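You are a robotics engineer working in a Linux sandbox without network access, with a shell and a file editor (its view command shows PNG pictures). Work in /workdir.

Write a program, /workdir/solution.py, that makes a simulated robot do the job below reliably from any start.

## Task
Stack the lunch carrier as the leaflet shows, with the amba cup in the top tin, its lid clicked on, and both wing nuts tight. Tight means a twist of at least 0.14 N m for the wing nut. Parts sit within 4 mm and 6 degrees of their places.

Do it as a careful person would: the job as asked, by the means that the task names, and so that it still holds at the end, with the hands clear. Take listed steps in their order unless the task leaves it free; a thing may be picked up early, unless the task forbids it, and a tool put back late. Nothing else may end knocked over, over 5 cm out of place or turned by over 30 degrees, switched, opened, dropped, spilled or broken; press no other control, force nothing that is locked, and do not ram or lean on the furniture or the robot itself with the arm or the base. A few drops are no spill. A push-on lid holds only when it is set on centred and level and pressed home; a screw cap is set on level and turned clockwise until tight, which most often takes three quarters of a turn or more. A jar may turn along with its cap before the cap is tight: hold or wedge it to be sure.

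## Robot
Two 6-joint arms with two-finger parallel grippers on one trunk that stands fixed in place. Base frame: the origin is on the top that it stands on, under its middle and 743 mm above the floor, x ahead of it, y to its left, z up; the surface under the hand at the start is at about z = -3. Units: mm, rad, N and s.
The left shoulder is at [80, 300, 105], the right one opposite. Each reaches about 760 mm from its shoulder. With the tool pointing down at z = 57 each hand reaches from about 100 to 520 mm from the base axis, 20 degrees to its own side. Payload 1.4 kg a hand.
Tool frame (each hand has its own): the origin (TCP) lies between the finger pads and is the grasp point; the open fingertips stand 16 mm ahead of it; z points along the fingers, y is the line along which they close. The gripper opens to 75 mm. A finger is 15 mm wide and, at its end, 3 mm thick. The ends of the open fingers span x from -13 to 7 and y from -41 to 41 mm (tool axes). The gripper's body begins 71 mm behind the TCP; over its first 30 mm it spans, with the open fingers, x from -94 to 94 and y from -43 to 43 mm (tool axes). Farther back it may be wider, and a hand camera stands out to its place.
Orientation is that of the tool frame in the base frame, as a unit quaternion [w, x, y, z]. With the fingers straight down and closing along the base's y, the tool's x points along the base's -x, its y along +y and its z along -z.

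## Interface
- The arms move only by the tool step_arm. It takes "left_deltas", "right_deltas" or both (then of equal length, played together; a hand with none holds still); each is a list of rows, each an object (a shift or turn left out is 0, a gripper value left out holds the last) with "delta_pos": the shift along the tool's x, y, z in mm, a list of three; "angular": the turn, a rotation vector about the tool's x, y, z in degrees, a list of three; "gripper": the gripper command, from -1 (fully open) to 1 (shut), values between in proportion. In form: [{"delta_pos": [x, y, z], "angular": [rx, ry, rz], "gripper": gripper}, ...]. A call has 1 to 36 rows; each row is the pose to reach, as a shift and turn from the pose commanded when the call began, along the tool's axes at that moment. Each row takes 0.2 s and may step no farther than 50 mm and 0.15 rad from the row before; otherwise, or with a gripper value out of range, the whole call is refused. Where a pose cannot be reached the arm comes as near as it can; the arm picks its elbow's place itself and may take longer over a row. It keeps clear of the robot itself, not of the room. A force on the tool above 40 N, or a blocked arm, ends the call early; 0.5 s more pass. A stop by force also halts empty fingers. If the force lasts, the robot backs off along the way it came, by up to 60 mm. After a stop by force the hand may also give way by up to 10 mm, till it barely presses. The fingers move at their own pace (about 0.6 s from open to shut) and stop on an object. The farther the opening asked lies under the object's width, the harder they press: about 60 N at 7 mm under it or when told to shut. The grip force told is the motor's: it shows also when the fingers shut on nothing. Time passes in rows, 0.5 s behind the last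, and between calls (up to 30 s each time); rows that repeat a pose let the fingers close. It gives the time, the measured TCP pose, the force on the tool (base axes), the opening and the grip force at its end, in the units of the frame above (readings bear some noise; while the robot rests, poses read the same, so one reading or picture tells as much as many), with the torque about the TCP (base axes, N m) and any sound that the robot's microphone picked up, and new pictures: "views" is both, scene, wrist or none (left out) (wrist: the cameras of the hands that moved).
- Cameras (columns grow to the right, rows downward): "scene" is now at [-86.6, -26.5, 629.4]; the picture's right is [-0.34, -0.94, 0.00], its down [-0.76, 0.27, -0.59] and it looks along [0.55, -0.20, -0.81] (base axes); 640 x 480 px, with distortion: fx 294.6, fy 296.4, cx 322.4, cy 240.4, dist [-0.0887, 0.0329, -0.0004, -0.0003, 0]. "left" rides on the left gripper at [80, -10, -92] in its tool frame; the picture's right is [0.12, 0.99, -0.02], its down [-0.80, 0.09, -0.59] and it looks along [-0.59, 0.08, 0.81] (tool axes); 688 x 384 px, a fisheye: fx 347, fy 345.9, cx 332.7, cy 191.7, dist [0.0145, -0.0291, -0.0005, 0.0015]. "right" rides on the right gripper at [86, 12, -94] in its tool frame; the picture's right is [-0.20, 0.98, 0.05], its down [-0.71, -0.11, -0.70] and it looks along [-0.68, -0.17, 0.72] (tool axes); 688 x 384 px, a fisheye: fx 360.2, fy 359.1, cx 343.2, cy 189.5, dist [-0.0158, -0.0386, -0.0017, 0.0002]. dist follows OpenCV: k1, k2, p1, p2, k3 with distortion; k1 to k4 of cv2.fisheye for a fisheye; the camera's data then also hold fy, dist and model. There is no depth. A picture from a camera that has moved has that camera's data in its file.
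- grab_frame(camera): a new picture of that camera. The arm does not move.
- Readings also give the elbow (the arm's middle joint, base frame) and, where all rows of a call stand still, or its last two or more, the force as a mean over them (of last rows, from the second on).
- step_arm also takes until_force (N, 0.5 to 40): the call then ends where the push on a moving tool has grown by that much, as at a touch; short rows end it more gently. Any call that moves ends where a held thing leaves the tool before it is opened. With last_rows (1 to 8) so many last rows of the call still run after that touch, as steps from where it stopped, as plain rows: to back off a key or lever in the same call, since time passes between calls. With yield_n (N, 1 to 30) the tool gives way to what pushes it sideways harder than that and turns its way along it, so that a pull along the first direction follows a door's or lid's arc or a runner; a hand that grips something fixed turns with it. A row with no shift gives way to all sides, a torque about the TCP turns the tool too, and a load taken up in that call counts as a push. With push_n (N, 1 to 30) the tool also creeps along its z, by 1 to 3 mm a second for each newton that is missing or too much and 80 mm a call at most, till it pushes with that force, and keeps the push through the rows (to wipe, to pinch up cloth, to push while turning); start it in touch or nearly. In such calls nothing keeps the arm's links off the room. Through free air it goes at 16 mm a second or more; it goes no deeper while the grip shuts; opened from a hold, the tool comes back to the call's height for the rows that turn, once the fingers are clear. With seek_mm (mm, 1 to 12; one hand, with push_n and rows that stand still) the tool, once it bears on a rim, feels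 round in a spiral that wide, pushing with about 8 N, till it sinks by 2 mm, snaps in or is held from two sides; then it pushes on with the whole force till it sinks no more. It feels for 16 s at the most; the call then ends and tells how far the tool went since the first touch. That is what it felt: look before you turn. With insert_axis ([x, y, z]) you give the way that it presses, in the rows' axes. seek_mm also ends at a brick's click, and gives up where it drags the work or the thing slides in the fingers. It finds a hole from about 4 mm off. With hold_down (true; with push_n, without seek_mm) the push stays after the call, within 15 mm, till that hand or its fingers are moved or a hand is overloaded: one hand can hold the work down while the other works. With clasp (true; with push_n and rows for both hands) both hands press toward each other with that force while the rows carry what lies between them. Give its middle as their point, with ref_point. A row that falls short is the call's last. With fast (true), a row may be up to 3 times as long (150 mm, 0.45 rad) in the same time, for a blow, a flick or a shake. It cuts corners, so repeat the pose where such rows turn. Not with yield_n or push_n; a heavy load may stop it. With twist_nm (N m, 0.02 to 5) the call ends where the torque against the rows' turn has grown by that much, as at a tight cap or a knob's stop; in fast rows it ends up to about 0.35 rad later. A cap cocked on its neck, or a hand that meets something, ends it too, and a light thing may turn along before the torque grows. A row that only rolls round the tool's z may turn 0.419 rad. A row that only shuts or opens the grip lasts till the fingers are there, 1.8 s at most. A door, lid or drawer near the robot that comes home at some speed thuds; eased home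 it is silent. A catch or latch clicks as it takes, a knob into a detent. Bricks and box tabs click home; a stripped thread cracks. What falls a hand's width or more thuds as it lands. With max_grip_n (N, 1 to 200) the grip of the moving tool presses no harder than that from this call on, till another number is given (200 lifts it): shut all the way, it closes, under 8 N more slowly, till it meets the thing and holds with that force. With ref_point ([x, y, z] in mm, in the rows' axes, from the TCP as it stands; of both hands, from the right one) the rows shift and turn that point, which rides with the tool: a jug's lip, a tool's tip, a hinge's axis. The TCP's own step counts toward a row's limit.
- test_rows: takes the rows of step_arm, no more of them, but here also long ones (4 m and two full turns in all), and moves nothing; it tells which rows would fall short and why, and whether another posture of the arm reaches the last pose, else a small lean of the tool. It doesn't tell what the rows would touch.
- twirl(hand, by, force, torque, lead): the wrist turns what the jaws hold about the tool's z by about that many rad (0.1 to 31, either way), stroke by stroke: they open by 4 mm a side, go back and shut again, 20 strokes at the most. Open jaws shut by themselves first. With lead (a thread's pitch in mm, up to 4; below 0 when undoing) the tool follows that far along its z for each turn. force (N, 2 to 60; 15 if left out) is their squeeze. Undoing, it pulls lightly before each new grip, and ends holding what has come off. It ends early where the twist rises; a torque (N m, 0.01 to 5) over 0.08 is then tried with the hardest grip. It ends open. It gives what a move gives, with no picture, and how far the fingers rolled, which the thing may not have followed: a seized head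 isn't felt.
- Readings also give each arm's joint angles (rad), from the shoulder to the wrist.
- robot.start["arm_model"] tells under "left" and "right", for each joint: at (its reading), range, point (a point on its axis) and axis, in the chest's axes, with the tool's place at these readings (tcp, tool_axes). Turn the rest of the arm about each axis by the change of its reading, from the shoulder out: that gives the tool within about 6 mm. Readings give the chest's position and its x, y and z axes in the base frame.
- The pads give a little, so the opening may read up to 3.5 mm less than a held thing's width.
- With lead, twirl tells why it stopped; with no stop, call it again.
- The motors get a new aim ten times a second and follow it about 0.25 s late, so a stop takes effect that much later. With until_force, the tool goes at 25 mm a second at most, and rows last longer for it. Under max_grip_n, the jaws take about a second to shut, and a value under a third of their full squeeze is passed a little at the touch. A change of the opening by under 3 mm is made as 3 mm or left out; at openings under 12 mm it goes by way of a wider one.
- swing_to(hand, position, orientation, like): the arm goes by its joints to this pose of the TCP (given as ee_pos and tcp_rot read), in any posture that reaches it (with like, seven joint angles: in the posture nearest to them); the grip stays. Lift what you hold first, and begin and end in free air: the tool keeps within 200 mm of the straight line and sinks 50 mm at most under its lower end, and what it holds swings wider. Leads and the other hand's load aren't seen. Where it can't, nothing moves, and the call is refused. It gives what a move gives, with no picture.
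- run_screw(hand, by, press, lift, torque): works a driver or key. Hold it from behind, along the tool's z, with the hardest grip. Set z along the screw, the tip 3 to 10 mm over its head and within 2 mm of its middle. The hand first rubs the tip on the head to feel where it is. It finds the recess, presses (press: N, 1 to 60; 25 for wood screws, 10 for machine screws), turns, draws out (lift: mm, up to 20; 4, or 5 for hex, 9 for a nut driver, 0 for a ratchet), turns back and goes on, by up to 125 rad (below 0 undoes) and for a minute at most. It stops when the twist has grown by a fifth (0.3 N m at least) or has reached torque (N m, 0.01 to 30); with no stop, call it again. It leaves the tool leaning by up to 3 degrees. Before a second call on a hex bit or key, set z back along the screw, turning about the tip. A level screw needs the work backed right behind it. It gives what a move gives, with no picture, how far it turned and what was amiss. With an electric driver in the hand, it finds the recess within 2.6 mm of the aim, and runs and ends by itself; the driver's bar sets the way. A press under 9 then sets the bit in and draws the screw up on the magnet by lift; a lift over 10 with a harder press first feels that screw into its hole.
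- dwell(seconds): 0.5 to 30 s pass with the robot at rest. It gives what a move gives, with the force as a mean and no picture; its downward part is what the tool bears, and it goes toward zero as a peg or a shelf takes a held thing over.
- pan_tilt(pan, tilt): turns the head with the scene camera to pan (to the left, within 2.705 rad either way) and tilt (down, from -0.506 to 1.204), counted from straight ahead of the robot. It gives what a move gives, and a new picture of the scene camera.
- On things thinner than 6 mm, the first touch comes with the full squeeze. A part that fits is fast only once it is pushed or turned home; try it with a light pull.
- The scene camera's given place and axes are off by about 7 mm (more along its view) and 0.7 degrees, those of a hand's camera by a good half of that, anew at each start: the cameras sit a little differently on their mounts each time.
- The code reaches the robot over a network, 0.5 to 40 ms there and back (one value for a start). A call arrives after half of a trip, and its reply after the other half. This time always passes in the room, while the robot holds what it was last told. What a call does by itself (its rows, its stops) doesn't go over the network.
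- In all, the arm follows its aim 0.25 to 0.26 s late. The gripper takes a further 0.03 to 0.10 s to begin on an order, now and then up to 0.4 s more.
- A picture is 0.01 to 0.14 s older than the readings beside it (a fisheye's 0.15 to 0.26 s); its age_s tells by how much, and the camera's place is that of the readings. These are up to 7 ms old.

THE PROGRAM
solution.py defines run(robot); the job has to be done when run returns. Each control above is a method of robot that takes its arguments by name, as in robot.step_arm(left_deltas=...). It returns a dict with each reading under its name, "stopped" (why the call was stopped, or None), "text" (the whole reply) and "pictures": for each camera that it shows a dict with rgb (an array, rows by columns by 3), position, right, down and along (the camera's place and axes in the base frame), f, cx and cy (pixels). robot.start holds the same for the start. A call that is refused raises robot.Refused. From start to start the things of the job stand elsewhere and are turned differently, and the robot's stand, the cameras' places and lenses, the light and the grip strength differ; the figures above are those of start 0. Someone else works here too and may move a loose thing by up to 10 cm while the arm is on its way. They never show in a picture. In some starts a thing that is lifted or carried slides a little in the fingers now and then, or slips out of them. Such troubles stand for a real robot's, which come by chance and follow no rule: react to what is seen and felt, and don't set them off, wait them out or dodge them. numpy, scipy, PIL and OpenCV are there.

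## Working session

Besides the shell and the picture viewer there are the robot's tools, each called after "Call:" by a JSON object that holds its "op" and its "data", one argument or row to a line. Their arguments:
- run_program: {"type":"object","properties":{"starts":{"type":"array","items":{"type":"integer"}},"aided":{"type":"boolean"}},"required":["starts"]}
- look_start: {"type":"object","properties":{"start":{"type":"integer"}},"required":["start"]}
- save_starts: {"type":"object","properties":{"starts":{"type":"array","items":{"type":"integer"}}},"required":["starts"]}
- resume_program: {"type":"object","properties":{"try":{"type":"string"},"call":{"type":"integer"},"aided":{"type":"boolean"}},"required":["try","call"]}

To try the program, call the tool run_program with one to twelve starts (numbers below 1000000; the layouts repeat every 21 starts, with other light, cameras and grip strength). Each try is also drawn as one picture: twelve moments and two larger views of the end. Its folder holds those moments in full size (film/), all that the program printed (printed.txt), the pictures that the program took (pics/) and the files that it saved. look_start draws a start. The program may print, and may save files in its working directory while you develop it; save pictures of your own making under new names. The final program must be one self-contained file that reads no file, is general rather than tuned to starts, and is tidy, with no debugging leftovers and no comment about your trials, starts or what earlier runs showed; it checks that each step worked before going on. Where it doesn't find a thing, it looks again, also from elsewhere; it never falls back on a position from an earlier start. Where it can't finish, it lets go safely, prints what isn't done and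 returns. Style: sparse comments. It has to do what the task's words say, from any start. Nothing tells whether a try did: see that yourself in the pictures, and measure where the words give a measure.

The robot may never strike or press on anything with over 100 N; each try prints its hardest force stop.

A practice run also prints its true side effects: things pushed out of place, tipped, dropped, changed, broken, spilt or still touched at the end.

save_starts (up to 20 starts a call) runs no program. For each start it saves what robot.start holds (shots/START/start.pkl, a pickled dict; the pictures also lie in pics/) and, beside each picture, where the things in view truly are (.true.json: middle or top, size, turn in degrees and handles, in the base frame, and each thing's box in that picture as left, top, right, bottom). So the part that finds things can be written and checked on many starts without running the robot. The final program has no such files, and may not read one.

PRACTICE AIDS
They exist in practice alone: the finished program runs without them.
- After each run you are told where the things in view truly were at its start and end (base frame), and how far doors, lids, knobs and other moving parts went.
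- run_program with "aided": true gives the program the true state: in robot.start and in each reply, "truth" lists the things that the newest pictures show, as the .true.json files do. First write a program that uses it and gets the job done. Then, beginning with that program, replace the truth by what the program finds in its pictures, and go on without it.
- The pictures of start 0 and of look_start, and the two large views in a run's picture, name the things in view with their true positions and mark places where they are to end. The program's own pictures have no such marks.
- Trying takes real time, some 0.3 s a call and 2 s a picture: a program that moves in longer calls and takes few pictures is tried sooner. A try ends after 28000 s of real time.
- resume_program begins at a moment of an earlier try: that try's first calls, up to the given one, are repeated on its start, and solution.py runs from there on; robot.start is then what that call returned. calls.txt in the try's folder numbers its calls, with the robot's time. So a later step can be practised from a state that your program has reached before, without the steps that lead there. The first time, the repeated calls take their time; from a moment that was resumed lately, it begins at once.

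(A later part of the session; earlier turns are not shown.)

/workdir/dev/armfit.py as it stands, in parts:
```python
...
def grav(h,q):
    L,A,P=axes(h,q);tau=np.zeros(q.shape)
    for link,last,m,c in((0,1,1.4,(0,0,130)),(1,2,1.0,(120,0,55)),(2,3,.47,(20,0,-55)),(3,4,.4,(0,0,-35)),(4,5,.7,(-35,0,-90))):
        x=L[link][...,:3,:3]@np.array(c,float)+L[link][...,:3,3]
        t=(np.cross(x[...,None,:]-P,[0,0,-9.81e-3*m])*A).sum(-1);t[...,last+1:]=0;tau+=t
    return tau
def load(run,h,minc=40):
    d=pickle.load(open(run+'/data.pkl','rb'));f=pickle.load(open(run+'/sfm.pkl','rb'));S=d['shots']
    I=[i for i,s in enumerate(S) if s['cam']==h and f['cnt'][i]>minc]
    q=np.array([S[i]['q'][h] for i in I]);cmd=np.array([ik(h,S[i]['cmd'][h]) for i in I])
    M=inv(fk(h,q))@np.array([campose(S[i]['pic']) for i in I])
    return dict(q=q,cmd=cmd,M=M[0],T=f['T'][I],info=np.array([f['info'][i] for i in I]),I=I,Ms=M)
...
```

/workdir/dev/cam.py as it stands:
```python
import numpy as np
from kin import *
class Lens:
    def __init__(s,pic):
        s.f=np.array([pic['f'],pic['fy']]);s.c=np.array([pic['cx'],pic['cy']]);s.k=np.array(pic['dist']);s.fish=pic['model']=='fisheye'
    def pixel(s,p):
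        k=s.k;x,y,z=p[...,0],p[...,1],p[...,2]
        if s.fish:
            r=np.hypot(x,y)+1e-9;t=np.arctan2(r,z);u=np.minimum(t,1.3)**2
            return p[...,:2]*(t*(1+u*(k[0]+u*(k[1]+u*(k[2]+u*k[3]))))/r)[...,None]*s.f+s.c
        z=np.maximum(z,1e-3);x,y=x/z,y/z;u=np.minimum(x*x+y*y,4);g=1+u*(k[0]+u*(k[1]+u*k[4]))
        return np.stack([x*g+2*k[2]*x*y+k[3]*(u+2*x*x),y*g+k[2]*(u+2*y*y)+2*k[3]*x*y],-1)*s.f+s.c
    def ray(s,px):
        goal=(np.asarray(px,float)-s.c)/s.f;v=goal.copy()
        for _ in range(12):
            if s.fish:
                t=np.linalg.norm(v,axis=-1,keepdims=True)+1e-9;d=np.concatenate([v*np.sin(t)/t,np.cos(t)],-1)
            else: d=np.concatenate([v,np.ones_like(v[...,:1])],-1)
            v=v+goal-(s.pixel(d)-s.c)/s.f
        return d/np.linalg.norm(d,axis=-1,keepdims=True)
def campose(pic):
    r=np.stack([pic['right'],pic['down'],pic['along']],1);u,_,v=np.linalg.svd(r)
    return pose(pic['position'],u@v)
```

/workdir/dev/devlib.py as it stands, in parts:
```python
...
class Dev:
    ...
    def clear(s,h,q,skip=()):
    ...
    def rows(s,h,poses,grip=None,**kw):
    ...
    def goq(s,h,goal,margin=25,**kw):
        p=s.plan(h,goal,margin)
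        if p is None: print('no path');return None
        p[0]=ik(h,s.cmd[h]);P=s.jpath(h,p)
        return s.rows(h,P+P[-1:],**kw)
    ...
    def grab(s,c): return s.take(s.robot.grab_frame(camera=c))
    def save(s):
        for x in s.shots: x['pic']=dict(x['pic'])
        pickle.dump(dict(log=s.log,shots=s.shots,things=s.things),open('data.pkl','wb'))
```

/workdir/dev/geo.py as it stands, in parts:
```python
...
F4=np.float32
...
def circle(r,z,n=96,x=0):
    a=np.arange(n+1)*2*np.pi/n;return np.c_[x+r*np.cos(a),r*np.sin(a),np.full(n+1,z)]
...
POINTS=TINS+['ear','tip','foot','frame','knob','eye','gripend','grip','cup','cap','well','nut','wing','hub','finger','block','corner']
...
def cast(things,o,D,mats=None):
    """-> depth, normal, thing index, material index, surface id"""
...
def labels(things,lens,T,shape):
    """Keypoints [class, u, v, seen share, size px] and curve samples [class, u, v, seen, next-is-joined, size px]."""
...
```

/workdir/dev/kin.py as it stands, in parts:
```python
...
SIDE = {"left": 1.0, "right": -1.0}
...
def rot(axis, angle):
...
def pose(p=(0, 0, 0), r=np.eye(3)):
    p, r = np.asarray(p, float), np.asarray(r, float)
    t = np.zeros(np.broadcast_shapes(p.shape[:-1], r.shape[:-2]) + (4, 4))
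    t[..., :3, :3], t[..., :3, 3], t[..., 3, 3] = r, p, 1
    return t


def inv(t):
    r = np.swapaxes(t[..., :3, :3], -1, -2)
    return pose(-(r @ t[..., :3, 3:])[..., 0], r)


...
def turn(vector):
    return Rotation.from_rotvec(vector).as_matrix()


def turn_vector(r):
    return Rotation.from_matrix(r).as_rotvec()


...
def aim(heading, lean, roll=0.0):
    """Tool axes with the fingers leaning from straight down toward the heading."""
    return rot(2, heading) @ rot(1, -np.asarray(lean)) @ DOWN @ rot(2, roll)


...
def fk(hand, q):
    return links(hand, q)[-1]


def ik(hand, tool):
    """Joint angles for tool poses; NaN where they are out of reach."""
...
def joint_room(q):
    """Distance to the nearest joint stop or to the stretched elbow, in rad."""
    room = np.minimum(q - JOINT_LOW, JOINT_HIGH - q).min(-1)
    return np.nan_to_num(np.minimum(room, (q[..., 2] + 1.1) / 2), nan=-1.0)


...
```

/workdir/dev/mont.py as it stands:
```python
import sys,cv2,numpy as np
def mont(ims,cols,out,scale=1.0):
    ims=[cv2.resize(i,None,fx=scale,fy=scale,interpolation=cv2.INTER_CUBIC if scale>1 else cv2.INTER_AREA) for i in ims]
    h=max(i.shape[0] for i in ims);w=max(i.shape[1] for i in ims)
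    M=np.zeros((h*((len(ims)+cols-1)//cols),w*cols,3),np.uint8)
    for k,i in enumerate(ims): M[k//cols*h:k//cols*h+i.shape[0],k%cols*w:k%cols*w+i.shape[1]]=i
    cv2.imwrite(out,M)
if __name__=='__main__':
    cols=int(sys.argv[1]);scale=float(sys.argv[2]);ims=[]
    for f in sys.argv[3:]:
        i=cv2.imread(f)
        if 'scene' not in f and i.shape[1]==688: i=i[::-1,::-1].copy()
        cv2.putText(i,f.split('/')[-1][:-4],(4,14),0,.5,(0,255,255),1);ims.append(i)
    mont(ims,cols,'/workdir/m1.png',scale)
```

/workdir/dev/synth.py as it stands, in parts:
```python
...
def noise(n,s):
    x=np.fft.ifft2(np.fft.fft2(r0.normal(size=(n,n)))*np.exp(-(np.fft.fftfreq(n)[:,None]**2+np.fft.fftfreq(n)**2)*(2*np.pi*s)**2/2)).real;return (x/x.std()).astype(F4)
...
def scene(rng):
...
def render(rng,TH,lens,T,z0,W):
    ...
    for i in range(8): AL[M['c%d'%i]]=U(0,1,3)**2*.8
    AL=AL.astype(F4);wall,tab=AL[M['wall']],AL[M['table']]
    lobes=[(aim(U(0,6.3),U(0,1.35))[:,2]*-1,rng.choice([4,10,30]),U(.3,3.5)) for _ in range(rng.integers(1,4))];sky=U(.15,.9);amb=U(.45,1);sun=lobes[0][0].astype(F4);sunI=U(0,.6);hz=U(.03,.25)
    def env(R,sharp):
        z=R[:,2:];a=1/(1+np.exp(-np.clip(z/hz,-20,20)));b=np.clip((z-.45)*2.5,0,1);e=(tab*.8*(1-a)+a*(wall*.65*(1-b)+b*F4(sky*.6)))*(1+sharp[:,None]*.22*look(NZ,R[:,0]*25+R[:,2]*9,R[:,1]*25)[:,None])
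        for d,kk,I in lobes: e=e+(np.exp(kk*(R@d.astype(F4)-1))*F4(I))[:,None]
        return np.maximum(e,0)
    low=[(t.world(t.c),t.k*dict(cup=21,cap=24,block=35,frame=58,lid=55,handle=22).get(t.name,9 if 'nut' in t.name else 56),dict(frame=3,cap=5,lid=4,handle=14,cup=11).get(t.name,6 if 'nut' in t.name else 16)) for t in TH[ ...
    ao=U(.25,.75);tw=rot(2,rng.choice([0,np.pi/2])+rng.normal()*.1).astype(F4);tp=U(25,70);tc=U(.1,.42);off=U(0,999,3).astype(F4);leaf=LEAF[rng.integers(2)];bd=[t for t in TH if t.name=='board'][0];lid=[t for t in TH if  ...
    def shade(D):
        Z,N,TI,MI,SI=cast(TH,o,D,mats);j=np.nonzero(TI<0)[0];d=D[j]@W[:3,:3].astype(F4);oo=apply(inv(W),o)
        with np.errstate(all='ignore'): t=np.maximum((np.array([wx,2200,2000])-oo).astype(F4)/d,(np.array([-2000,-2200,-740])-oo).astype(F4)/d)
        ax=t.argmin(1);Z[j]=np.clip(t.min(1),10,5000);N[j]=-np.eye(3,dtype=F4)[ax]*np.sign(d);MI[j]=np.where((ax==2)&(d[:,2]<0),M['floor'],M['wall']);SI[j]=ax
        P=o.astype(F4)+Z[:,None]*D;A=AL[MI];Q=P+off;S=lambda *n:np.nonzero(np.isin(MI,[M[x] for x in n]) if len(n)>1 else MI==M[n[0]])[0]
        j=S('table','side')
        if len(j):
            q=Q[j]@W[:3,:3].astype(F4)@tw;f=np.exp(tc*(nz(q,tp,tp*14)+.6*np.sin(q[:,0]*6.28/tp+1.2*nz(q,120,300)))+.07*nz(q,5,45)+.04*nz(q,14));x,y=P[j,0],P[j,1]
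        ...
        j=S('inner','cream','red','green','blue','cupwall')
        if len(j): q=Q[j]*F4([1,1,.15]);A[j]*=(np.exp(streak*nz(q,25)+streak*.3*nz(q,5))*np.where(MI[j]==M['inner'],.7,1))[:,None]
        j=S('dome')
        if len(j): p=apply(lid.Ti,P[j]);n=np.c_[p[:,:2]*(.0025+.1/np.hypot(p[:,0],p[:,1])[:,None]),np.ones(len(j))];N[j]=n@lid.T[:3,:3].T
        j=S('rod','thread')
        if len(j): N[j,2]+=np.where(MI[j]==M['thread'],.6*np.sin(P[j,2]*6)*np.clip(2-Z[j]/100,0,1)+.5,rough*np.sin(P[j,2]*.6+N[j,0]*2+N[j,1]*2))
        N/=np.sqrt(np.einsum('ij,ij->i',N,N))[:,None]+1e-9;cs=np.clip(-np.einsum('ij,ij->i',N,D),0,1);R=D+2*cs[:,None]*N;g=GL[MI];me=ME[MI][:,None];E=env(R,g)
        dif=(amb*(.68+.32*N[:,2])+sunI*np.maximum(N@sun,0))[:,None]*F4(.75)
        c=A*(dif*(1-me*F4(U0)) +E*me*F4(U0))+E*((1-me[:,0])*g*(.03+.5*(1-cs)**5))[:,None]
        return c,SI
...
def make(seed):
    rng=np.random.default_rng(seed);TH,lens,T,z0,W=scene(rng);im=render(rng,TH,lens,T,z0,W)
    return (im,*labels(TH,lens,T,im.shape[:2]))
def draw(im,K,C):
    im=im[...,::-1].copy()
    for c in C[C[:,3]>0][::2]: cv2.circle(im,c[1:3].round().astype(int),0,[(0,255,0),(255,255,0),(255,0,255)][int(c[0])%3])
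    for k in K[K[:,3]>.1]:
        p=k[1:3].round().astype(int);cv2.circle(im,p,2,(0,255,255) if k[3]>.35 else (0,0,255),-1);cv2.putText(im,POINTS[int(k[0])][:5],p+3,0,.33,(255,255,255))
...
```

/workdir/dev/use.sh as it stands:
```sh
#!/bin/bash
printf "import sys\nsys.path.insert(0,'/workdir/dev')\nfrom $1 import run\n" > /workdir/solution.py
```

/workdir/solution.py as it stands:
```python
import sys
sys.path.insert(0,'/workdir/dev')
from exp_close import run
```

View /workdir/start0/pics/000_scene.png

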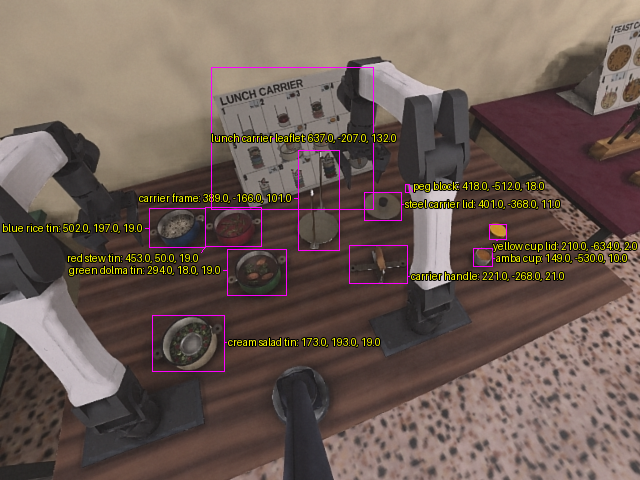

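View /workdir/dev/leaf1.png

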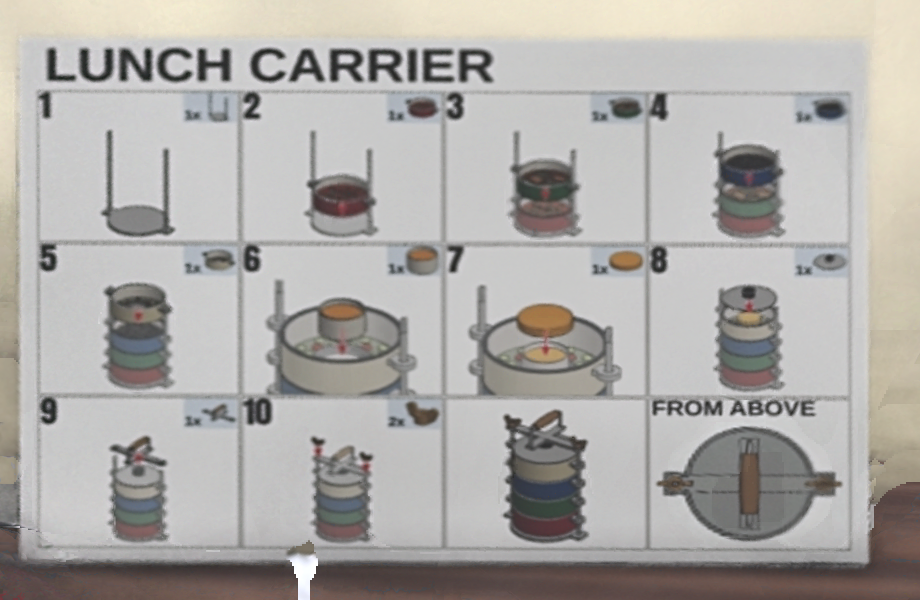

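```bash
cd /workdir/dev; python3 - <<'E'
s=open('synth.py').read()
s=s.replace("wx=U(520,650)","wx=U(600,800);dull=F4(U(.3,1))")
s=s.replace("+E*me*F4(U0))+E*","+E*me*F4(U0)*dull)+E*")
s=s.replace("""    rng=np.random.default_rng(seed);TH,lens,T,z0,W=scene(rng);im=render(rng,TH,lens,T,z0,W)
    return (im,*labels(TH,lens,T,im.shape[:2]))""","""    rng=np.random.default_rng(seed)
    while True:
        TH,lens,T,z0,W=scene(rng);shape=(384,688) if lens.fish else (480,640);K,C=labels(TH,lens,T,shape)
        d=(lens.ray(rng.random((150,2))*shape[::-1])@T[:3,:3].T).astype(F4);Z=cast(TH,T[:3,3],d)[0]
        if (Z<45).mean()<.1 and (K[K[:,0]<POINTS.index('finger'),3]>.35).sum()>=5: break
    return render(rng,TH,lens,T,z0,W),K,C""")
open('synth.py','w').write(s)
E
nohup nice -n 10 python3 synth.py 0 9000 > /workdir/syn1.log 2>&1 &
sleep 20; ls /workdir/data/syn | wc -l; cat /workdir/runs/009_start0/printed.txt | tail -40 | cut -c1-250; cat /workdir/layouts.txt | head -40
```

```text
124
--- 0 [-0.346, 0.941] [397.6, 293.1, 113.8] [397.3, -293.7, 124.7] [-86.6 -26.5 629.4]
   amba cup               [149, -530, 10] [39, 39, 25] -32 0 -3.0
   blue rice tin          [502, 197, 19] [148, 105, 43] 94 0 -3.0
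   carrier frame          [389, -166, 101] [147, 113, 207] -27 0 -3.0
   carrier handle         [221, -268, 21] [148, 90, 48] -104 0 -3.0
   cream salad tin        [173, 193, 19] [148, 105, 43] -84 0 -3.0
   green dolma tin        [294, 18, 19] [148, 105, 43] -83 0 -3.0
   lunch carrier leaflet  [637, -207, 132] [426, 195, 269] -85 0 -3.0
   peg block              [418, -512, 18] [103, 41, 21] -112 90 -3.0
   red stew tin           [453, 50, 19] [148, 105, 43] -103 0 -3.0
   steel carrier lid      [401, -368, 11] [105, 105, 28] 169 0 -3.0
   wing nut               [268, -481, 3] [30, 12, 17] 62 90 -3.0
   wing nut               [320, -497, 3] [30, 12, 17] -64 90 -3.0
   yellow cup lid         [210, -634, 2] [46, 46, 9] -6 0 -3.0
--- 1 [-0.438, 1.059] [394.0, 293.8, 119.9] [397.7, -294.9, 124.3] [-96.7 -29.6 620.7]
   amba cup               [277, -595, 7] [40, 40, 26] -152 0 -6.0
   blue rice tin          [49, -480, 16] [149, 106, 44] -28 0 -6.0
   carrier frame          [230, -228, 99] [148, 114, 210] -165 0 -6.0
   carrier handle         [155, -21, 19] [149, 91, 48] 158 0 -6.0
   cream salad tin        [400, -140, 16] [149, 106, 44] -89 0 -6.0
   green dolma tin        [440, 159, 16] [149, 106, 44] 100 0 -6.0
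   lunch carrier leaflet  [610, -185, 123] [406, 186, 257] -98 0 -6.0
   peg block              [443, -631, 5] [105, 42, 21] -105 0 -6.0
   red stew tin           [410, -407, 16] [149, 106, 44] -77 0 -6.0
   steel carrier lid      [166, 159, 9] [106, 106, 29] -73 0 -6.0
   wing nut               [262, -498, 1] [30, 12, 18] -154 90 -6.0
   wing nut               [312, -692, 1] [30, 12, 18] -94 90 -6.0
   yellow cup lid         [444, -263, -1] [47, 47, 9] 157 0 -6.0
--- 2 [0.176, 0.984] [397.8, 296.4, 113.1] [387.4, -219.9, 127.3] [-86.   13.2 626.1]
   amba cup               [263, 115, 4] [39, 39, 25] -59 0 -8.0
   blue rice tin          [353, -160, 13] [145, 104, 43] -134 0 -8.0
   carrier frame          [363, 53, 94] [144, 111, 204] 138 0 -8.0
   carrier handle         [411, 455, 16] [145, 89, 47] -135 0 -8.0
   cream salad tin        [543, 234, 13] [145, 104, 43] -139 0 -8.0
   green dolma tin        [371, 286, 13] [145, 104, 43] 178 0 -8.0
   lunch carrier leaflet  [579, -110, 127] [429, 197, 271] -121 0 -8.0
   peg block              [281, -349, 2] [102, 41, 20] -127 0 -8.0
   red stew tin           [666, 464, 13] [145, 104, 43] -147 0 -8.0
   steel carrier lid      [233, -93, 6] [104, 104, 28] -77 0 -8.0
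   wing nut               [48, -71, -2] [30, 12, 17] 77 90 -8.0
```

```bash
mkdir -p /workdir/data/real /workdir/nets; cd /workdir/dev; cat > net.py <<'E'
"""Small U-Net in numpy with manual gradients."""
import numpy as np
from scipy.linalg.blas import sgemm
F4=np.float32
NP,NC=21,6;NO=NP+NC
CH=[20,40,56,56,48];ENC=[1,2,2,2,1];DEC=[0,2,1,1];HID=80
def shapes():
    S={'in':(48,CH[0])}
    for l,c in enumerate(CH):
        if l: S['d%d'%l]=(4*CH[l-1],c)
        for i in range(ENC[l]): S['e%d%d'%(l,i)]=(9*c,c)
    for l in(3,2,1):
        S['u%d'%l]=(CH[l+1],4*CH[l])
        for i in range(DEC[l]): S['f%d%d'%(l,i)]=(9*CH[l],CH[l])
    S['h']=(CH[1],HID);S['heat']=(HID,NO);S['off']=(HID,3*NO)
    return S
S=shapes();SIZE=sum((a+1)*b for a,b in S.values())
def views(flat):
    W={};i=0
    for n,(a,b) in S.items(): W[n]=flat[i:i+(a+1)*b].reshape(a+1,b);i+=(a+1)*b
    return W
def init(flat):
    rng=np.random.default_rng(0)
    for n,w in views(flat).items():
        w[:-1]=rng.normal(size=w[:-1].shape)*(2/(len(w)-1))**.5*dict(e=.3,f=.3,u=.4).get(n[0],1);w[-1]=0
        if n in('heat','off'): w*=.05
        if n=='heat': w[-1]=-5
class G:
    def __init__(s,n,h,w,c):
        s.m=n*(h+1)*(w+1);s.buf=np.zeros((s.m+2*w+4,c),F4);s.b=s.buf[w+2:w+2+s.m];s.g=s.b.reshape(n,h+1,w+1,c);s.v=s.g[:,:h,:w];s.dim=n,h,w,c
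        s.sh=[s.buf[a*(w+1)+b:][:s.m].T for a in range(3) for b in range(3)]
    def pad(s): s.g[:,-1]=0;s.g[:,:,-1]=0
class Net:
    def __init__(s,flat): s.W=views(flat);s.pool={}
    def get(s,key,dim):
        g=s.pool.get(key)
        if g is None or g.dim!=dim: g=s.pool[key]=G(*dim)
        return g
    def conv(s,n,x):
        w=s.W[n];c=x.dim[3];y=s.get(n,x.dim);np.add(x.b,w[-1],out=y.b);o=y.b.T
        for k in range(9): sgemm(1.,w[k*c:k*c+c].T,x.sh[k],1.,o,overwrite_c=1)
        np.maximum(y.b,0,out=y.b);y.pad();s.tape.append(('c',n,x,y));return y
    def lin(s,n,a,dim):
        w=s.W[n];y=s.get(n,dim);o=a@w[:-1];o+=w[-1];np.maximum(o.reshape(dim),0,out=y.v);return y
    def forward(s,im):
        n,h,w,_=im.shape;s.tape=[];p=np.pad(im,((0,0),(1,1),(1,1),(0,0)),mode='edge');st=p.strides
        a=np.lib.stride_tricks.as_strided(p,(n,h//2,w//2,4,12),(st[0],2*st[1],2*st[2],st[1],st[3])).reshape(-1,48)
        x=s.lin('in',a,(n,h//2,w//2,CH[0]));s.tape.append(('i','in',a,x));skip=[]
        for l,c in enumerate(CH):
            if l:
                _,h,w,c0=x.dim;a=x.v.reshape(n,h//2,2,w//2,2*c0).transpose(0,1,3,2,4).reshape(-1,4*c0);y=s.lin('d%d'%l,a,(n,h//2,w//2,c));s.tape.append(('d','d%d'%l,(a,x),y));x=y
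            for i in range(ENC[l]): x=s.conv('e%d%d'%(l,i),x)
            skip.append(x)
        for l in(3,2,1):
            nm='u%d'%l;_,h,w,c0=x.dim;a=x.v.reshape(-1,c0);o=a@s.W[nm][:-1]+s.W[nm][-1];y=s.get(nm,skip[l].dim)
            np.add(o.reshape(n,h,w,2,-1).transpose(0,1,3,2,4).reshape(y.dim),skip[l].v,out=y.v);np.maximum(y.b,0,out=y.b);s.tape.append(('u',nm,(a,x,l),y));x=y
            for i in range(DEC[l]): x=s.conv('f%d%d'%(l,i),x)
        s.x=x;s.a=x.v.reshape(-1,CH[1]);f=s.a@s.W['h'][:-1];f+=s.W['h'][-1];s.f=np.maximum(f,0,out=f);o=f@s.W['heat'][:-1];o+=s.W['heat'][-1]
        return o
    def offsets(s,cell,cls):
        return (s.f[cell]@s.W['off'][:-1]+s.W['off'][-1]).reshape(-1,NO,3)[np.arange(len(cell)),cls]
    def backward(s,dh,cell,cls,do,D):
        W=s.W
        def lin(n,a,d,back=True):
            D[n][:-1]+=a.T@d;D[n][-1]+=np.ones(len(d),F4)@d
            if back: return d@W[n][:-1].T
        df=lin('heat',s.f,dh);u,iv=np.unique(cell,return_inverse=True);z=np.zeros((len(u),NO,3),F4);z[iv,cls]=do;df[u]+=lin('off',s.f[u],z.reshape(len(u),3*NO));df*=s.f>0
        flip=0
        def fresh(dim):
            nonlocal flip;flip=1-flip;return s.get(('g',dim,flip),dim)
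        g=fresh(s.x.dim);g.v[:]=lin('h',s.a,df).reshape(g.dim);sk={}
        for kind,n,x,y in s.tape[::-1]:
            g.b*=y.b>0
            if kind=='c':
                c=x.dim[3];w=W[n];d=D[n];o=fresh(x.dim);o.b[:]=g.b;gt=g.b.T;d[-1]+=np.ones(g.m,F4)@g.b
                for k in range(9):
                    sgemm(1.,gt,x.sh[k],1.,d[k*c:k*c+c].T,trans_b=1,overwrite_c=1);sgemm(1.,np.asfortranarray(w[k*c:k*c+c]),g.sh[8-k],1.,o.b.T,overwrite_c=1)
            elif kind=='u':
                a,x,l=x;sk[l]=g.v.copy();b,h,w,c=x.dim;o=fresh(x.dim);o.v[:]=lin(n,a,sk[l].reshape(b,h,2,w,-1).transpose(0,1,3,2,4).reshape(b*h*w,-1)).reshape(o.dim)
            elif kind=='d':
                a,x=x;b,h,w,c=y.dim;t=lin(n,a,g.v.reshape(-1,c));o=fresh(x.dim);o.v[:]=t.reshape(b,h,w,2,-1).transpose(0,1,3,2,4).reshape(o.dim);l=int(n[1])-1
                if l in sk: o.v+=sk[l]
            else: lin(n,x,g.v.reshape(len(x),-1),False);o=None
            g=o
def prepare(rgb):
    x=rgb.astype(F4);return 2*np.sqrt(x/F4(x.mean()+5))-2
if __name__=='__main__':
    import time
    print(SIZE);flat=np.zeros(SIZE,F4);init(flat);N=Net(flat);rng=np.random.default_rng(1);im=rng.normal(size=(2,64,64,3)).astype(F4)
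    R=rng.normal(size=(2*16*16,NO)).astype(F4);cell=np.array([3,50,50,300]);cls=np.array([1,2,5,20]);R2=rng.normal(size=(4,3)).astype(F4)*10
    L=lambda:float(((N.forward(im)+5).astype(float)*R).sum()+(N.offsets(cell,cls)*R2).sum())
    g=np.zeros(SIZE,F4);L();N.backward(R,cell,cls,R2,views(g))
    for n in S:
        d=views(g)[n];e=d/np.linalg.norm(d)*.004;w=N.W[n];w+=e;a=L();w-=2*e;b=L();w+=e;print(n,round((a-b)/2/(d*e).sum(),3),end='; ')
    for mb in(1,2,4):
        im=rng.normal(size=(mb,192,192,3)).astype(F4);R=rng.normal(size=(mb*48*48,NO)).astype(F4);t=time.time()
        for i in range(20): N.forward(im);N.backward(R,cell,cls,R2,views(g))
        print(mb,(time.time()-t)/20/mb)
E
OPENBLAS_NUM_THREADS=1 python3 net.py; ls /workdir/data/syn | wc -l
```

```text
333372
in 0.999; e00 1.002; d1 1.002; e10 0.999; e11 0.996; d2 0.998; e20 0.997; e21 0.994; d3 0.993; e30 0.998; e31 0.993; d4 0.994; e40 0.997; u3 0.999; f30 0.996; u2 1.001; f20 0.996; u1 0.999; f10 0.991; f11 0.99; h 1.0; heat 1.0; off 1.0; 1 0.01982835531234741
2 0.01941714882850647
4 0.018712788820266724
718
```

```bash
cd /workdir/dev; cat > train.py <<'E'
import os;os.environ['OPENBLAS_NUM_THREADS']='1'
import sys,glob,pickle,time,cv2,multiprocessing as mp
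from net import *
from scipy.spatial import cKDTree
cv2.setNumThreads(1)
N=192;n=N//4;CELL=np.stack(np.meshgrid(np.arange(n),np.arange(n)),-1).reshape(-1,2)*4+1.5
PW=np.array([1.5,1.5,1.5,1.5,1.5,2,1,1.5,2,2,1,1,2,2,2,2.5,1.5,2.5,.25,.5,.3])
def targets(K,C):
    t=np.zeros((n*n,NO),F4);w=np.ones((n*n,NO),F4);w[:,NP:]=.3;O=[np.zeros((0,5))]
    K=K[(K[:,3]>.1)&(K[:,1:3]>-25).all(1)&(K[:,1:3]<N+25).all(1)]
    for c in np.unique(K[:,0]).astype(int):
        k=K[K[:,0]==c];sg=np.clip(.12*k[:,4],2.2,7);v=k[:,None,1:3]-CELL;d=np.sqrt((v*v).sum(-1));pos=(k[:,3]>.35)&(k[:,1:3]>-1).all(1)&(k[:,1:3]<N).all(1)
        if (~pos).any(): w[(d[~pos]<np.where(k[:,3]==.25,np.maximum(k[:,4],8),2.6*sg)[~pos,None]).any(0),c]=0
        if pos.any():
            v,d,sg=v[pos],d[pos],sg[pos];i=d.argmin(0);a=np.arange(n*n);dd=d[i,a];s=sg[i];t[:,c]=np.exp(-np.maximum(dd-1.2,0)**2/2/s**2);m=dd<2.5*s;w[m,c]=(2.2/s[m])**1.3
            j=np.nonzero(dd<np.maximum(4.2,1.2*s))[0];O.append(np.c_[j,np.full(len(j),c),v[i[j],j],1.6/np.maximum(np.bincount(i[j])[i[j]],3)])
    if len(C)>1:
        ins=((C[:,1:3]>-40)&(C[:,1:3]<N+40)).all(1);j=np.nonzero((C[:-1,4]>0)&(C[:-1,0]==C[1:,0])&(ins[:-1]|ins[1:])&(C[:-1,3]+C[1:,3]>0))[0]
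        for c in np.unique(C[j,0]).astype(int):
            i=j[C[j,0]==c];a=C[i,1:3];e=C[i+1,1:3]-a;L=np.linalg.norm(e,axis=1)+1e-6;m=np.minimum(L//2+1,40).astype(int);r=np.repeat(np.arange(len(i)),m)
            P=a[r]+e[r]*((np.arange(len(r))-np.repeat(np.cumsum(m)-m,m)+.5)/m[r])[:,None];d,q=cKDTree(P).query(CELL,distance_upper_bound=7);x=np.nonzero(d<7)[0];q=q[x];u=(e/L[:,None])[r[q]]
            v=P[q]-CELL[x];al=(v*u).sum(1);v-=u*np.clip(al,-1.2,1.2)[:,None];d=np.linalg.norm(v,axis=1);good=(C[i,3]+C[i+1,3]==2)[r[q]]
            t[x,NP+c]=np.exp(-np.maximum(d-1,0)**2/2/1.9**2);w[x[~good],NP+c]=0;g=good&(d<3.3);O.append(np.c_[x[g],np.full(g.sum(),NP+c),v[g],np.full(g.sum(),.05)])
    return t,w,np.concatenate(O)
class Feed:
    def __init__(s,seed,real):
        s.rng=np.random.default_rng(seed);s.real=real;s.buf=[];s.t=0;z=s.rng.normal(size=(600,600,3)).astype(F4);s.noise=[]
        for b in(.01,.5,.8,1.2):
            for mono in(0,.6,1.5):
                x=cv2.GaussianBlur(z+mono*z[::-1,::-1,:1],(0,0),b);s.noise.append(x/x.std())
    def fill(s):
        rng=s.rng;U=rng.uniform
        if time.time()>s.t: s.files=[glob.glob('/workdir/data/%s/*.lab'%d) for d in('syn','real')];s.t=time.time()+120
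        real=len(s.files[1])>0 and rng.random()<s.real;f=s.files[int(real)];f=f[rng.integers(len(f))]
        try: K,C=pickle.load(open(f,'rb'));im=np.load(f[:-3]+'npy')
        except Exception: return
        H,W=im.shape[:2];mean=im[::4,::4].mean();vis=K[(K[:,3]>.35)&(K[:,1:3]>0).all(1)&(K[:,1:3]<[W,H]).all(1)]
        for _ in range(3):
            if len(vis) and rng.random()<.85: p=PW[vis[:,0].astype(int)]*np.clip(vis[:,4]/8,.6,2);c=vis[rng.choice(len(vis),p=p/p.sum()),1:3]+U(-75,75,2)
            else: c=U(0,1,2)*[W,H]
            c=np.clip(c,70,[W-70,H-70]);z=np.exp(U(-.25,.25));a=(np.pi if W==688 else 0)+(rng.normal()*.2 if rng.random()<.75 or W==640 else U(0,6.3))
            A=z*np.array([[np.cos(a),-np.sin(a)],[np.sin(a),np.cos(a)]])*[rng.choice([-1,1]),1]
            if rng.random()<.3: A=np.diag([rng.choice([-1.,1]),-1 if W==688 else 1]);z=1
            b=(N-1)/2-A@c
            if z==1: b=b.round()
            x=cv2.warpAffine(im,np.c_[A,b],(N,N),flags=cv2.INTER_CUBIC).astype(F4);q=.5 if real else 1
            sat=U(1-.4*q,1.2);x=cv2.transform(x/F4(mean),((sat*np.eye(3)+(1-sat)/3+rng.normal(size=(3,3))*.015)*np.exp(rng.normal(size=(3,1))*.045)).astype(F4))
            x=cv2.pow(np.maximum(x,0),float(np.exp(rng.normal()*.16*q)));x*=cv2.resize(np.exp(rng.normal(size=(5,5))*U(0,.14*q)).astype(F4),(N,N),interpolation=cv2.INTER_CUBIC)[...,None]
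            m=mean*np.exp(rng.normal()*.2*q);hz=U(0,.12*q);x=(x*F4(1-hz)+F4(hz))*F4(m)
            if not real or rng.random()<.4: x=cv2.GaussianBlur(x,(0,0),U(.25,1.2*q+.1))
            if not real or rng.random()<.5: i,j=rng.integers(400,size=2);x+=s.noise[rng.integers(12)][i:i+N,j:j+N]*F4(U(.6,2.3)**2*q)
            if rng.random()<.5*q: x+=(x-cv2.GaussianBlur(x,(0,0),U(.8,1.8)))*F4(U(0,1))
            x=np.clip(x,0,255).astype(np.uint8);k=K.copy();k[:,1:3]=K[:,1:3]@A.T+b;k[:,4]*=z;cc=C.copy();cc[:,1:3]=C[:,1:3]@A.T+b
            s.buf.append((x,m*np.exp(rng.normal()*.08),k,cc))
    def get(s):
        while len(s.buf)<200: s.fill()
        x,m,k,c=s.buf.pop(s.rng.integers(len(s.buf)));return (2*np.sqrt(x.astype(F4)/F4(m+5))-2,*targets(k,c))
def ns(g):
    x=g/(np.linalg.norm(g)+1e-9);tr=x.shape[0]>x.shape[1]
    if tr: x=x.T
    for _ in range(5): a=x@x.T;x=3.4445*x+(-4.775*a+2.0315*a@a)@x
    return x.T if tr else x
def quantise(flat,levels):
    """-> integer codes and one step per column"""
    out={}
    for nm,w in views(flat).items():
        st=(np.sqrt((w[:-1]**2).mean(0))/(levels*(1 if w.size>9000 else 4))+1e-5).astype(np.float16);out[nm]=(np.clip(np.round(w[:-1]/st),-127,127),st)
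    return out
def work(i,arrs,name,secs,lr0,real,t0,levels):
    flat,mom,var=[np.frombuffer(a,F4) for a in arrs];loc=flat.copy();net=Net(loc);feed=Feed([i,int(t0)],real);g=np.zeros(SIZE,F4);D=views(g);W=views(flat);M=views(mom);V=views(var);acc=np.zeros(8);step=0;last=time.time();gn=None
    while (x:=(time.time()-t0)/secs)<1:
        loc[:]=flat;g[:]=0;B=2 if x<.15 else 4 if x<.75 else 6
        if levels:
            for nm,(q,st) in quantise(loc,levels).items(): net.W[nm][:-1]=q*st
        for _ in range(B):
            im,t,w,O=zip(*[feed.get() for _ in range(4)]);o=net.forward(np.stack(im));t=np.concatenate(t);w=np.concatenate(w);O=np.concatenate([a+[k*n*n,0,0,0,0] for k,a in enumerate(O)])
            p=1/(1+np.exp(-np.clip(o,-20,20)));e=p-t;dh=w*e*(np.abs(e)+.08)*F4(2.5);cell,cls=O[:,0].astype(int),O[:,1].astype(int);y=net.offsets(cell,cls)
            er=y[:,:2]*3-O[:,2:4];r=np.sqrt((er*er).sum(1)+.02);b=np.exp(np.clip(y[:,2],-3,3));ww=O[:,4]/np.clip(b,.35,3)**.5
            do=np.c_[ww[:,None]*er/r[:,None]*1.5,O[:,4]*np.clip(1-r/b,-4,1)*.4];net.backward(dh,cell,cls,do.astype(F4),D);pt=cls<NP;l=w*e*e
            acc+=[l[:,:NP].sum(),(w*t*t)[:,:NP].sum(),l[:,NP:].sum(),(w*t*t)[:,NP:].sum(),(r*O[:,4])[pt].sum(),O[pt,4].sum(),r[~pt].sum(),(~pt).sum()]
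        step+=1;g/=B;nr=np.linalg.norm(g);gn=nr if gn is None else .97*gn+.03*min(nr,3*gn);g*=min(1,1.5*gn/nr)/gn;lr=lr0*min(1,step/100,(1-x)/.7+.01);mom*=.93;mom+=.07*g;var*=.99;var+=.01*g*g
        for nm,w in W.items():
            ad=M[nm]/(np.sqrt(V[nm]/(1-.99**(2*step)))+1e-8)
            if nm not in('heat','off'): ad[:-1]=ns(.93*M[nm][:-1]+.07*D[nm][:-1])*(.2*max(w.shape)**.5)
            w[:-1]*=1-lr*.04;w-=F4(lr)*ad
        if i==0 and time.time()>last+240: last=time.time();print('%.2f step %d heat %.3f curve %.3f pt %.2f cv %.2f'%(x,step,*(acc[::2]/acc[1::2])),flush=True);acc[:]=0;np.save('/workdir/nets/'+name,flat)
    if i==0: np.save('/workdir/nets/'+name,flat)
if __name__=='__main__':
    name,start,secs,lr,real,procs=sys.argv[1:7];levels=float(sys.argv[7]) if len(sys.argv)>7 else 0
    arrs=[mp.RawArray('f',SIZE) for _ in range(3)];flat=np.frombuffer(arrs[0],F4)
    if start=='-': init(flat)
    else: flat[:]=np.load('/workdir/nets/%s.npy'%start)
    P=[mp.Process(target=work,args=(i,arrs,name,float(secs),float(lr),float(real),time.time(),levels)) for i in range(int(procs))]
    [p.start() for p in P];[p.join() for p in P]
E
python3 - <<'E'
from train import *
f=Feed(0,0);f.get();t=time.time();X=[f.get() for i in range(120)];print((time.time()-t)/120)
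from mont import mont
o=[]
for x,t,w,O in X[:24]:
    im=np.clip(((x+2)/2)**2*95,0,255).astype(np.uint8)[...,::-1].copy()
    for r in O[::2]: p=(CELL[int(r[0])]+r[2:4]).round().astype(int);cv2.circle(im,p,1 if r[1]<NP else 0,(0,255,255) if r[1]<NP else (0,255,0),-1)
    o.append(im)
mont(o,6,'../m1.png')
E
nohup nice -n 10 python3 train.py a - 9000 4e-3 0 2 > /workdir/train_a.log 2>&1 &
```

```text
0.005831366777420044
```

View /workdir/m1.png

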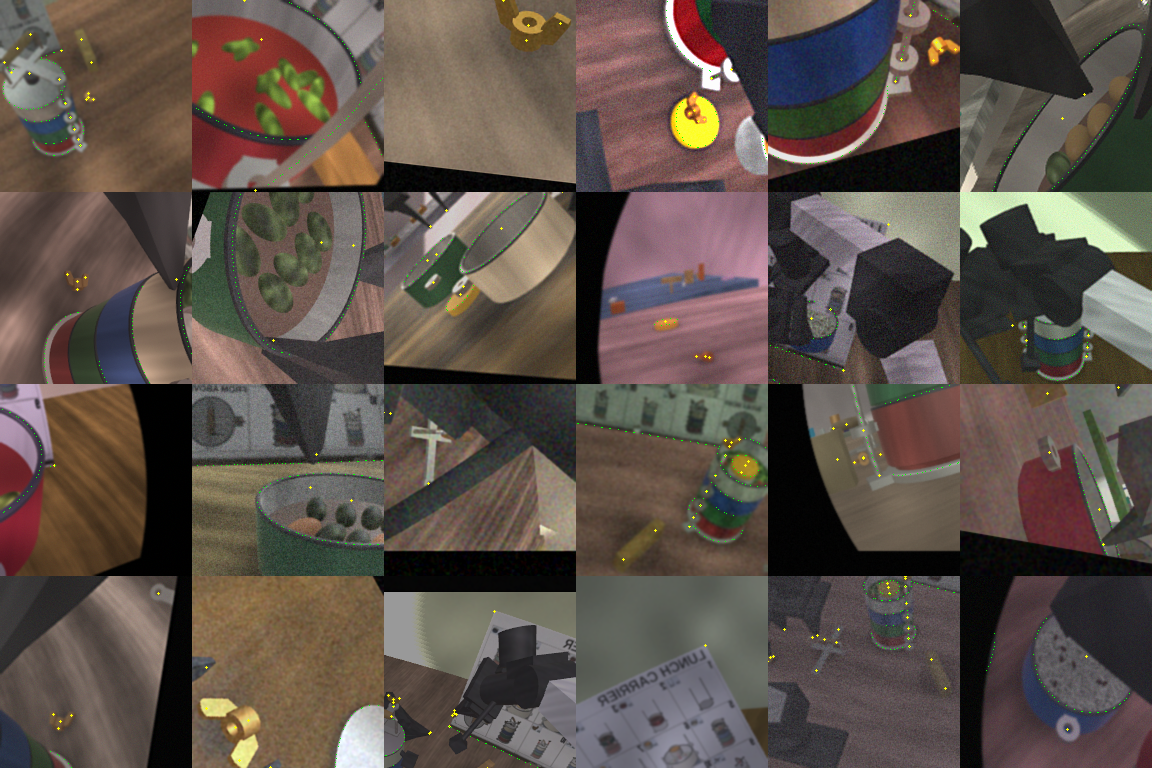

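```bash
cd /workdir/dev; cat > mech.py <<'E'
from devlib import *
from armfit import grav
import cv2
BAND=np.array([6,12,14,14,13,13])*1e-3;BIAS=np.array([0,0,-5,0,0,0])*1e-3
rad=np.radians
N=dict(red='red stew tin',green='green dolma tin',blue='blue rice tin',cream='cream salad tin',frame='carrier frame',lid='steel carrier lid',handle='carrier handle',cup='amba cup',cap='yellow cup lid',nut0='nut0',nut1='nut1')
def lift(z): return pose([0,0,z])
class Mech(Dev):
    def __init__(s,robot,start=0):
        super().__init__(robot);s.cal=pickle.load(open('/workdir/runs/004_start%d/cal.pkl'%start,'rb'));s.k=.9386;s.z0=-3
    def take(s,r):
        super().take(r)
        for x in s.shots: x['pic']={k:v for k,v in x['pic'].items() if k!='rgb'}
        return r
    def off(s,h,q): return s.cal[h]['J'][:,0]+s.cal[h]['J'][:,1]*grav(h,q)
    def tq(s,h,T):
        q=ik(h,T);return q-s.off(h,q)
    def tool(s,h): return fk(h,s.q[h]+s.off(h,s.q[h]))
    def obj(s,n):
        t=s.things[N[n]];return pose(np.array(t['centre'])-[0,0,t['size'][2]/2],rot(2,rad(t['yaw'])))
    def show(s,*ns):
        for n in ns: t=s.things[N[n]];print('   ',n,t['centre'],'yaw',t['yaw'],'tilt',t['tilt'],t['foot_top_z'])
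    def state(s,h,tag=''):
        r=s.last;print(tag,'t %.1f'%r['t'],'tool',s.tool(h)[:3,3].round(1),'gap',r[h+'_finger_gap'],r[h+'_grasp_force'],'F',r[h+'_contact_force'],'M',r[h+'_moment'],r['stopped'])
    def send(s,h,Q,gap=None,**kw):
        if np.isnan(Q).any(): raise Exception('unreachable')
        if joint_room(np.array(Q)).min()<.01: print('  near limit',joint_room(np.array(Q)).min())
        return s.rows(h,list(fk(h,np.array(Q))),grip=None if gap is None else 1-gap/37.5,**kw)
    def path(s,h,Ts,hold=1,**kw):
        Q=s.tq(h,np.array(Ts));prev=np.r_[[s.q[h]],Q[:-1]];d=np.clip((Q-prev)/.003,-1,1);Q=Q+BAND*d+BIAS
        return s.send(h,list(Q)+[Q[-1]]*hold,**kw)
    def to(s,h,T,mm=15,rad=.08,fix=0,**kw):
        A=s.tool(h);w=turn_vector(T[:3,:3]@A[:3,:3].T);d=T[:3,3]-A[:3,3];n=int(max(np.linalg.norm(d)/mm,np.linalg.norm(w)/rad))+1
        r=s.path(h,[pose(A[:3,3]+d*k/n,turn(w*k/n)@A[:3,:3]) for k in range(1,n+1)],**kw)
        for i in range(fix):
            if np.linalg.norm(s.tool(h)[:3,3]-T[:3,3])<.8: break
            r=s.path(h,[T],**kw)
        return r
    def go(s,h,T,gap=None,**kw): return s.goq(h,s.tq(h,T),grip=None if gap is None else 1-gap/37.5,**kw)
    def jaw(s,h,gap,n=2,**kw): return s.rows(h,[s.cmd[h]]*n,grip=1-gap/37.5,**kw)
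    def best(s,h,Ts,also=None):
        q=s.tq(h,np.array(Ts));room=joint_room(q)
        if also is not None: room=np.minimum(room,also)
        i=int(np.argmax(room));print('  room',room[i].round(2),i);return i
    def peek(s,h,c,dist,az=None,el=.6,margin=10):
        rng=np.random.default_rng(0);n=1500;az=rng.uniform(-np.pi,np.pi,n) if az is None else az+rng.normal(size=n)*.2;el=el+rng.normal(size=n)*.08
        z=-np.c_[np.cos(az)*np.cos(el),np.sin(az)*np.cos(el),np.sin(el)];x=np.cross(z,[.01,0,1]);x/=np.linalg.norm(x,axis=1,keepdims=True);R=np.stack([x,np.cross(z,x),z],-1)
        T=pose(c-z*dist,R@rot(2,rng.uniform(-np.pi,np.pi,n))@rot(0,rng.uniform(-.3,-.12,n))@rot(1,rng.uniform(-.3,.3,n)))@inv(s.cal[h]['M']);q=ik(h,T);ok=joint_room(q)>.14
        T,q=T[ok],q[ok]
        if not len(q): print('no peek');return
        cl=s.clear(h,q);k=np.argmax(np.minimum(cl,margin)-np.abs(q-s.q[h]).sum(1))
        if cl[k]<margin/2: print('no clear peek',cl.max());return
        return s.go(h,T[k],views='wrist')
    def park(s,h,**kw): return s.go(h,pose([260,420*SIDE[h],250],aim(.2*SIDE[h],.6)),**kw)
E
cat > e1.py <<'E'
from mech import *
def run(robot):
    D=Mech(robot);k=D.k
    for pan in(-.7,.5,0): D.take(robot.pan_tilt(pan=pan,tilt=1.))
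    D.park('right');D.park('left')
    def carry(h,n,Gs,goal,gap,up=60):
        O=D.obj(n);i=D.best(h,[O@G for G in Gs],joint_room(D.tq(h,np.array([goal@G for G in Gs]))));G=Gs[i]
        D.go(h,lift(60)@O@G,gap);D.to(h,O@G,fix=2,views='wrist');D.state(h,'at')
        D.jaw(h,0,views='wrist');D.state(h,'shut');D.show(n)
        D.to(h,lift(up)@O@G,views='both');D.state(h,'up');D.show(n);print(h,D.take(robot.dwell(seconds=3))[h+'_mean force']);D.grab('scene');D.show(n)
        D.to(h,lift(up)@goal@G,mm=30,views='scene');D.show(n);D.to(h,lift(2)@goal@G,views='scene');D.state(h,'down');D.show(n)
        D.jaw(h,gap);D.to(h,lift(70)@goal@G,views='scene');D.show(n);print('goal',goal[:3,3])
    tin=lambda l:[pose(r=rot(2,b+f))@pose([0,s*54.5*k,46*k+5],aim(0,l)) for b in(0,) for f in(0,np.pi) for s in(1,-1)]
    carry('left','green',tin(.5),pose([330,240,-3],rot(2,rad(-20))),26,80)
    D.park('left')
    O=D.obj('frame');h='right'
    Gs=[pose([s*67*k,0,80],aim(a,.9)) for s in(1,) for a in(np.pi/2,-np.pi/2)]
    Gs=[pose([-67*k,0,80],aim(np.pi/2,1.))]
    carry('right','frame',Gs,pose([270,0,-3],rot(2,rad(-90))),36,60)
    D.to(h,D.tool(h)@pose([0,0,-70]));D.park('right',views='scene');D.show(*N)
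E
./use.sh e1; cat ../train_a.log
```

```text
(no output)
```

Call:
{"op": "run_program", "data": {
  "starts": [0],
  "aided": true
}}

```text
start 0: the program ran to its end; ended at 54 s after 35 calls; force stops 0; side effects: none; picture: runs/010_start0/film.png
truly, at the start (base frame, mm): carrier frame middle [389.0, -166.0, 101.0], turned -27.0 degrees; red stew tin middle [453.0, 50.0, 19.0], turned -103.0 degrees; green dolma tin middle [294.0, 18.0, 19.0], turned -83.0 degrees; blue rice tin middle [502.0, 197.0, 19.0], turned 94.0 degrees; cream salad tin middle [173.0, 193.0, 19.0], turned -84.0 degrees; amba cup middle [149.0, -530.0, 10.0], turned -32.0 degrees; steel carrier lid middle [401.0, -368.0, 11.0], turned 169.0 degrees; carrier handle middle [221.0, -268.0, 21.0], turned -104.0 degrees; yellow cup lid middle [210.0, -634.0, 2.0], turned -6.0 degrees; wing nut middle [268.0, -481.0, 3.0], turned 62.0 degrees; wing nut middle [320.0, -497.0, 3.0], turned -64.0 degrees; peg block middle [418.0, -512.0, 18.0], turned -112.0 degrees; lunch carrier leaflet middle [637.0, -207.0, 132.0], turned -85.0 degrees
truly, at the end (base frame, mm): carrier frame middle [389.0, -166.0, 101.0], turned -27.0 degrees; red stew tin middle [453.0, 50.0, 19.0], turned -103.0 degrees; green dolma tin middle [343.0, 234.0, 19.0], turned -31.0 degrees; blue rice tin middle [502.0, 197.0, 19.0], turned 94.0 degrees; cream salad tin middle [173.0, 193.0, 19.0], turned -84.0 degrees; amba cup middle [149.0, -530.0, 10.0], turned -32.0 degrees; steel carrier lid middle [401.0, -368.0, 11.0], turned 169.0 degrees; carrier handle middle [221.0, -268.0, 21.0], turned -104.0 degrees; yellow cup lid middle [210.0, -634.0, 2.0], turned -6.0 degrees; wing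 nut middle [268.0, -481.0, 3.0], turned 62.0 degrees; wing nut middle [320.0, -497.0, 3.0], turned -64.0 degrees
t the shoulder); short by 41.0 mm and 0.122 rad)']
up t 41.6 tool [ 106.4 -289.1  434.8] gap 0.0 46.0 F [-0.3, -1.4, 0.8] M [-0.07, -0.05, 0.0] None
    frame [389.0, -166.0, 101.0] yaw -27.0 tilt 0 [-3.0, 205.0]
right [-0.24, -1.74, 0.71]
    frame [389.0, -166.0, 101.0] yaw -27.0 tilt 0 [-3.0, 205.0]
  near limit -1.7296713993938966
  ! ['right hand out of reach, approached as far as the arm can: row 1 (row 1: joint 4 at its end (1 is at the shoulder); short by 36.0 mm and 0.122 rad)']
    frame [389.0, -166.0, 101.0] yaw -27.0 tilt 0 [-3.0, 205.0]
  near limit -1.771841183983196
  ! ['right hand out of reach, approached as far as the arm can: row 1 (row 1: joint 4 at its end (1 is at the shoulder); short by 36.0 mm and 0.035 rad)']
  ! ["right hand out of reach, approached as far as the arm can: row 7 (row 7: the arm would meet the robot's body; short by 4.0 mm and 0.0 rad)", 'the right forearm leant on something, up to 15 N']
down t 48.5 tool [ 155.3 -254.3  382.5] gap 0.0 45.8 F [-3.4, -2.1, 3.0] M [-0.04, -0.04, -0.07] None
    frame [389.0, -166.0, 101.0] yaw -27.0 tilt 0 [-3.0, 205.0]
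  ! ['the right forearm leant on something, up to 13 N']
  near limit -1.4758632916365138
  ! ['right hand out of reach, approached as far as the arm can: row 3 (row 3: joint 4 at its end (1 is at the shoulder); short by 28.0 mm and 0.017 rad)', 'the right forearm leant on something, up to 9 N']
    frame [389.0, -166.0, 101.0] yaw -27.0 tilt 0 [-3.0, 205.0]
goal [270.   0.  -3.]
  near limit -1.9368085554101095
  ! ['right hand out of reach, approached as far as the arm can: row 1 (row 1: joint 4 at its end (1 is at the shoulder); short by 30.0 mm and 0.035 rad)']
  ! ['right hand out of reach, approached as far as the arm can: row 1 (row 1: joint 4 at its end (1 is at the shoulder); short by 4.0 mm and 0.07 rad)']
    red [453.0, 50.0, 19.0] yaw -103.0 tilt 0 [-3.0, 40.0]
    green [343.0, 234.0, 19.0] yaw -31.0 tilt 0 [-3.0, 40.0]
    blue [502.0, 197.0, 19.0] yaw 94.0 tilt 0 [-3.0, 40.0]
    cream [173.0, 193.0, 19.0] yaw -84.0 tilt 0 [-3.0, 40.0]
    frame [389.0, -166.0, 101.0] yaw -27.0 tilt 0 [-3.0, 205.0]
    lid [401.0, -368.0, 11.0] yaw 169.0 tilt 0 [-3.0, 25.0]
    handle [221.0, -268.0, 21.0] yaw -104.0 tilt 0 [-3.0, 45.0]
    cup [149.0, -530.0, 10.0] yaw -32.0 tilt 0 [-3.0, 22.0]
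    cap [210.0, -634.0, 2.0] yaw -6.0 tilt 0 [-3.0, 6.0]
    nut0 [268.0, -481.0, 3.0] yaw 62.0 tilt 90 [-3.0, 9.0]
    nut1 [320.0, -497.0, 3.0] yaw -64.0 tilt 90 [-3.0, 9.0]
```

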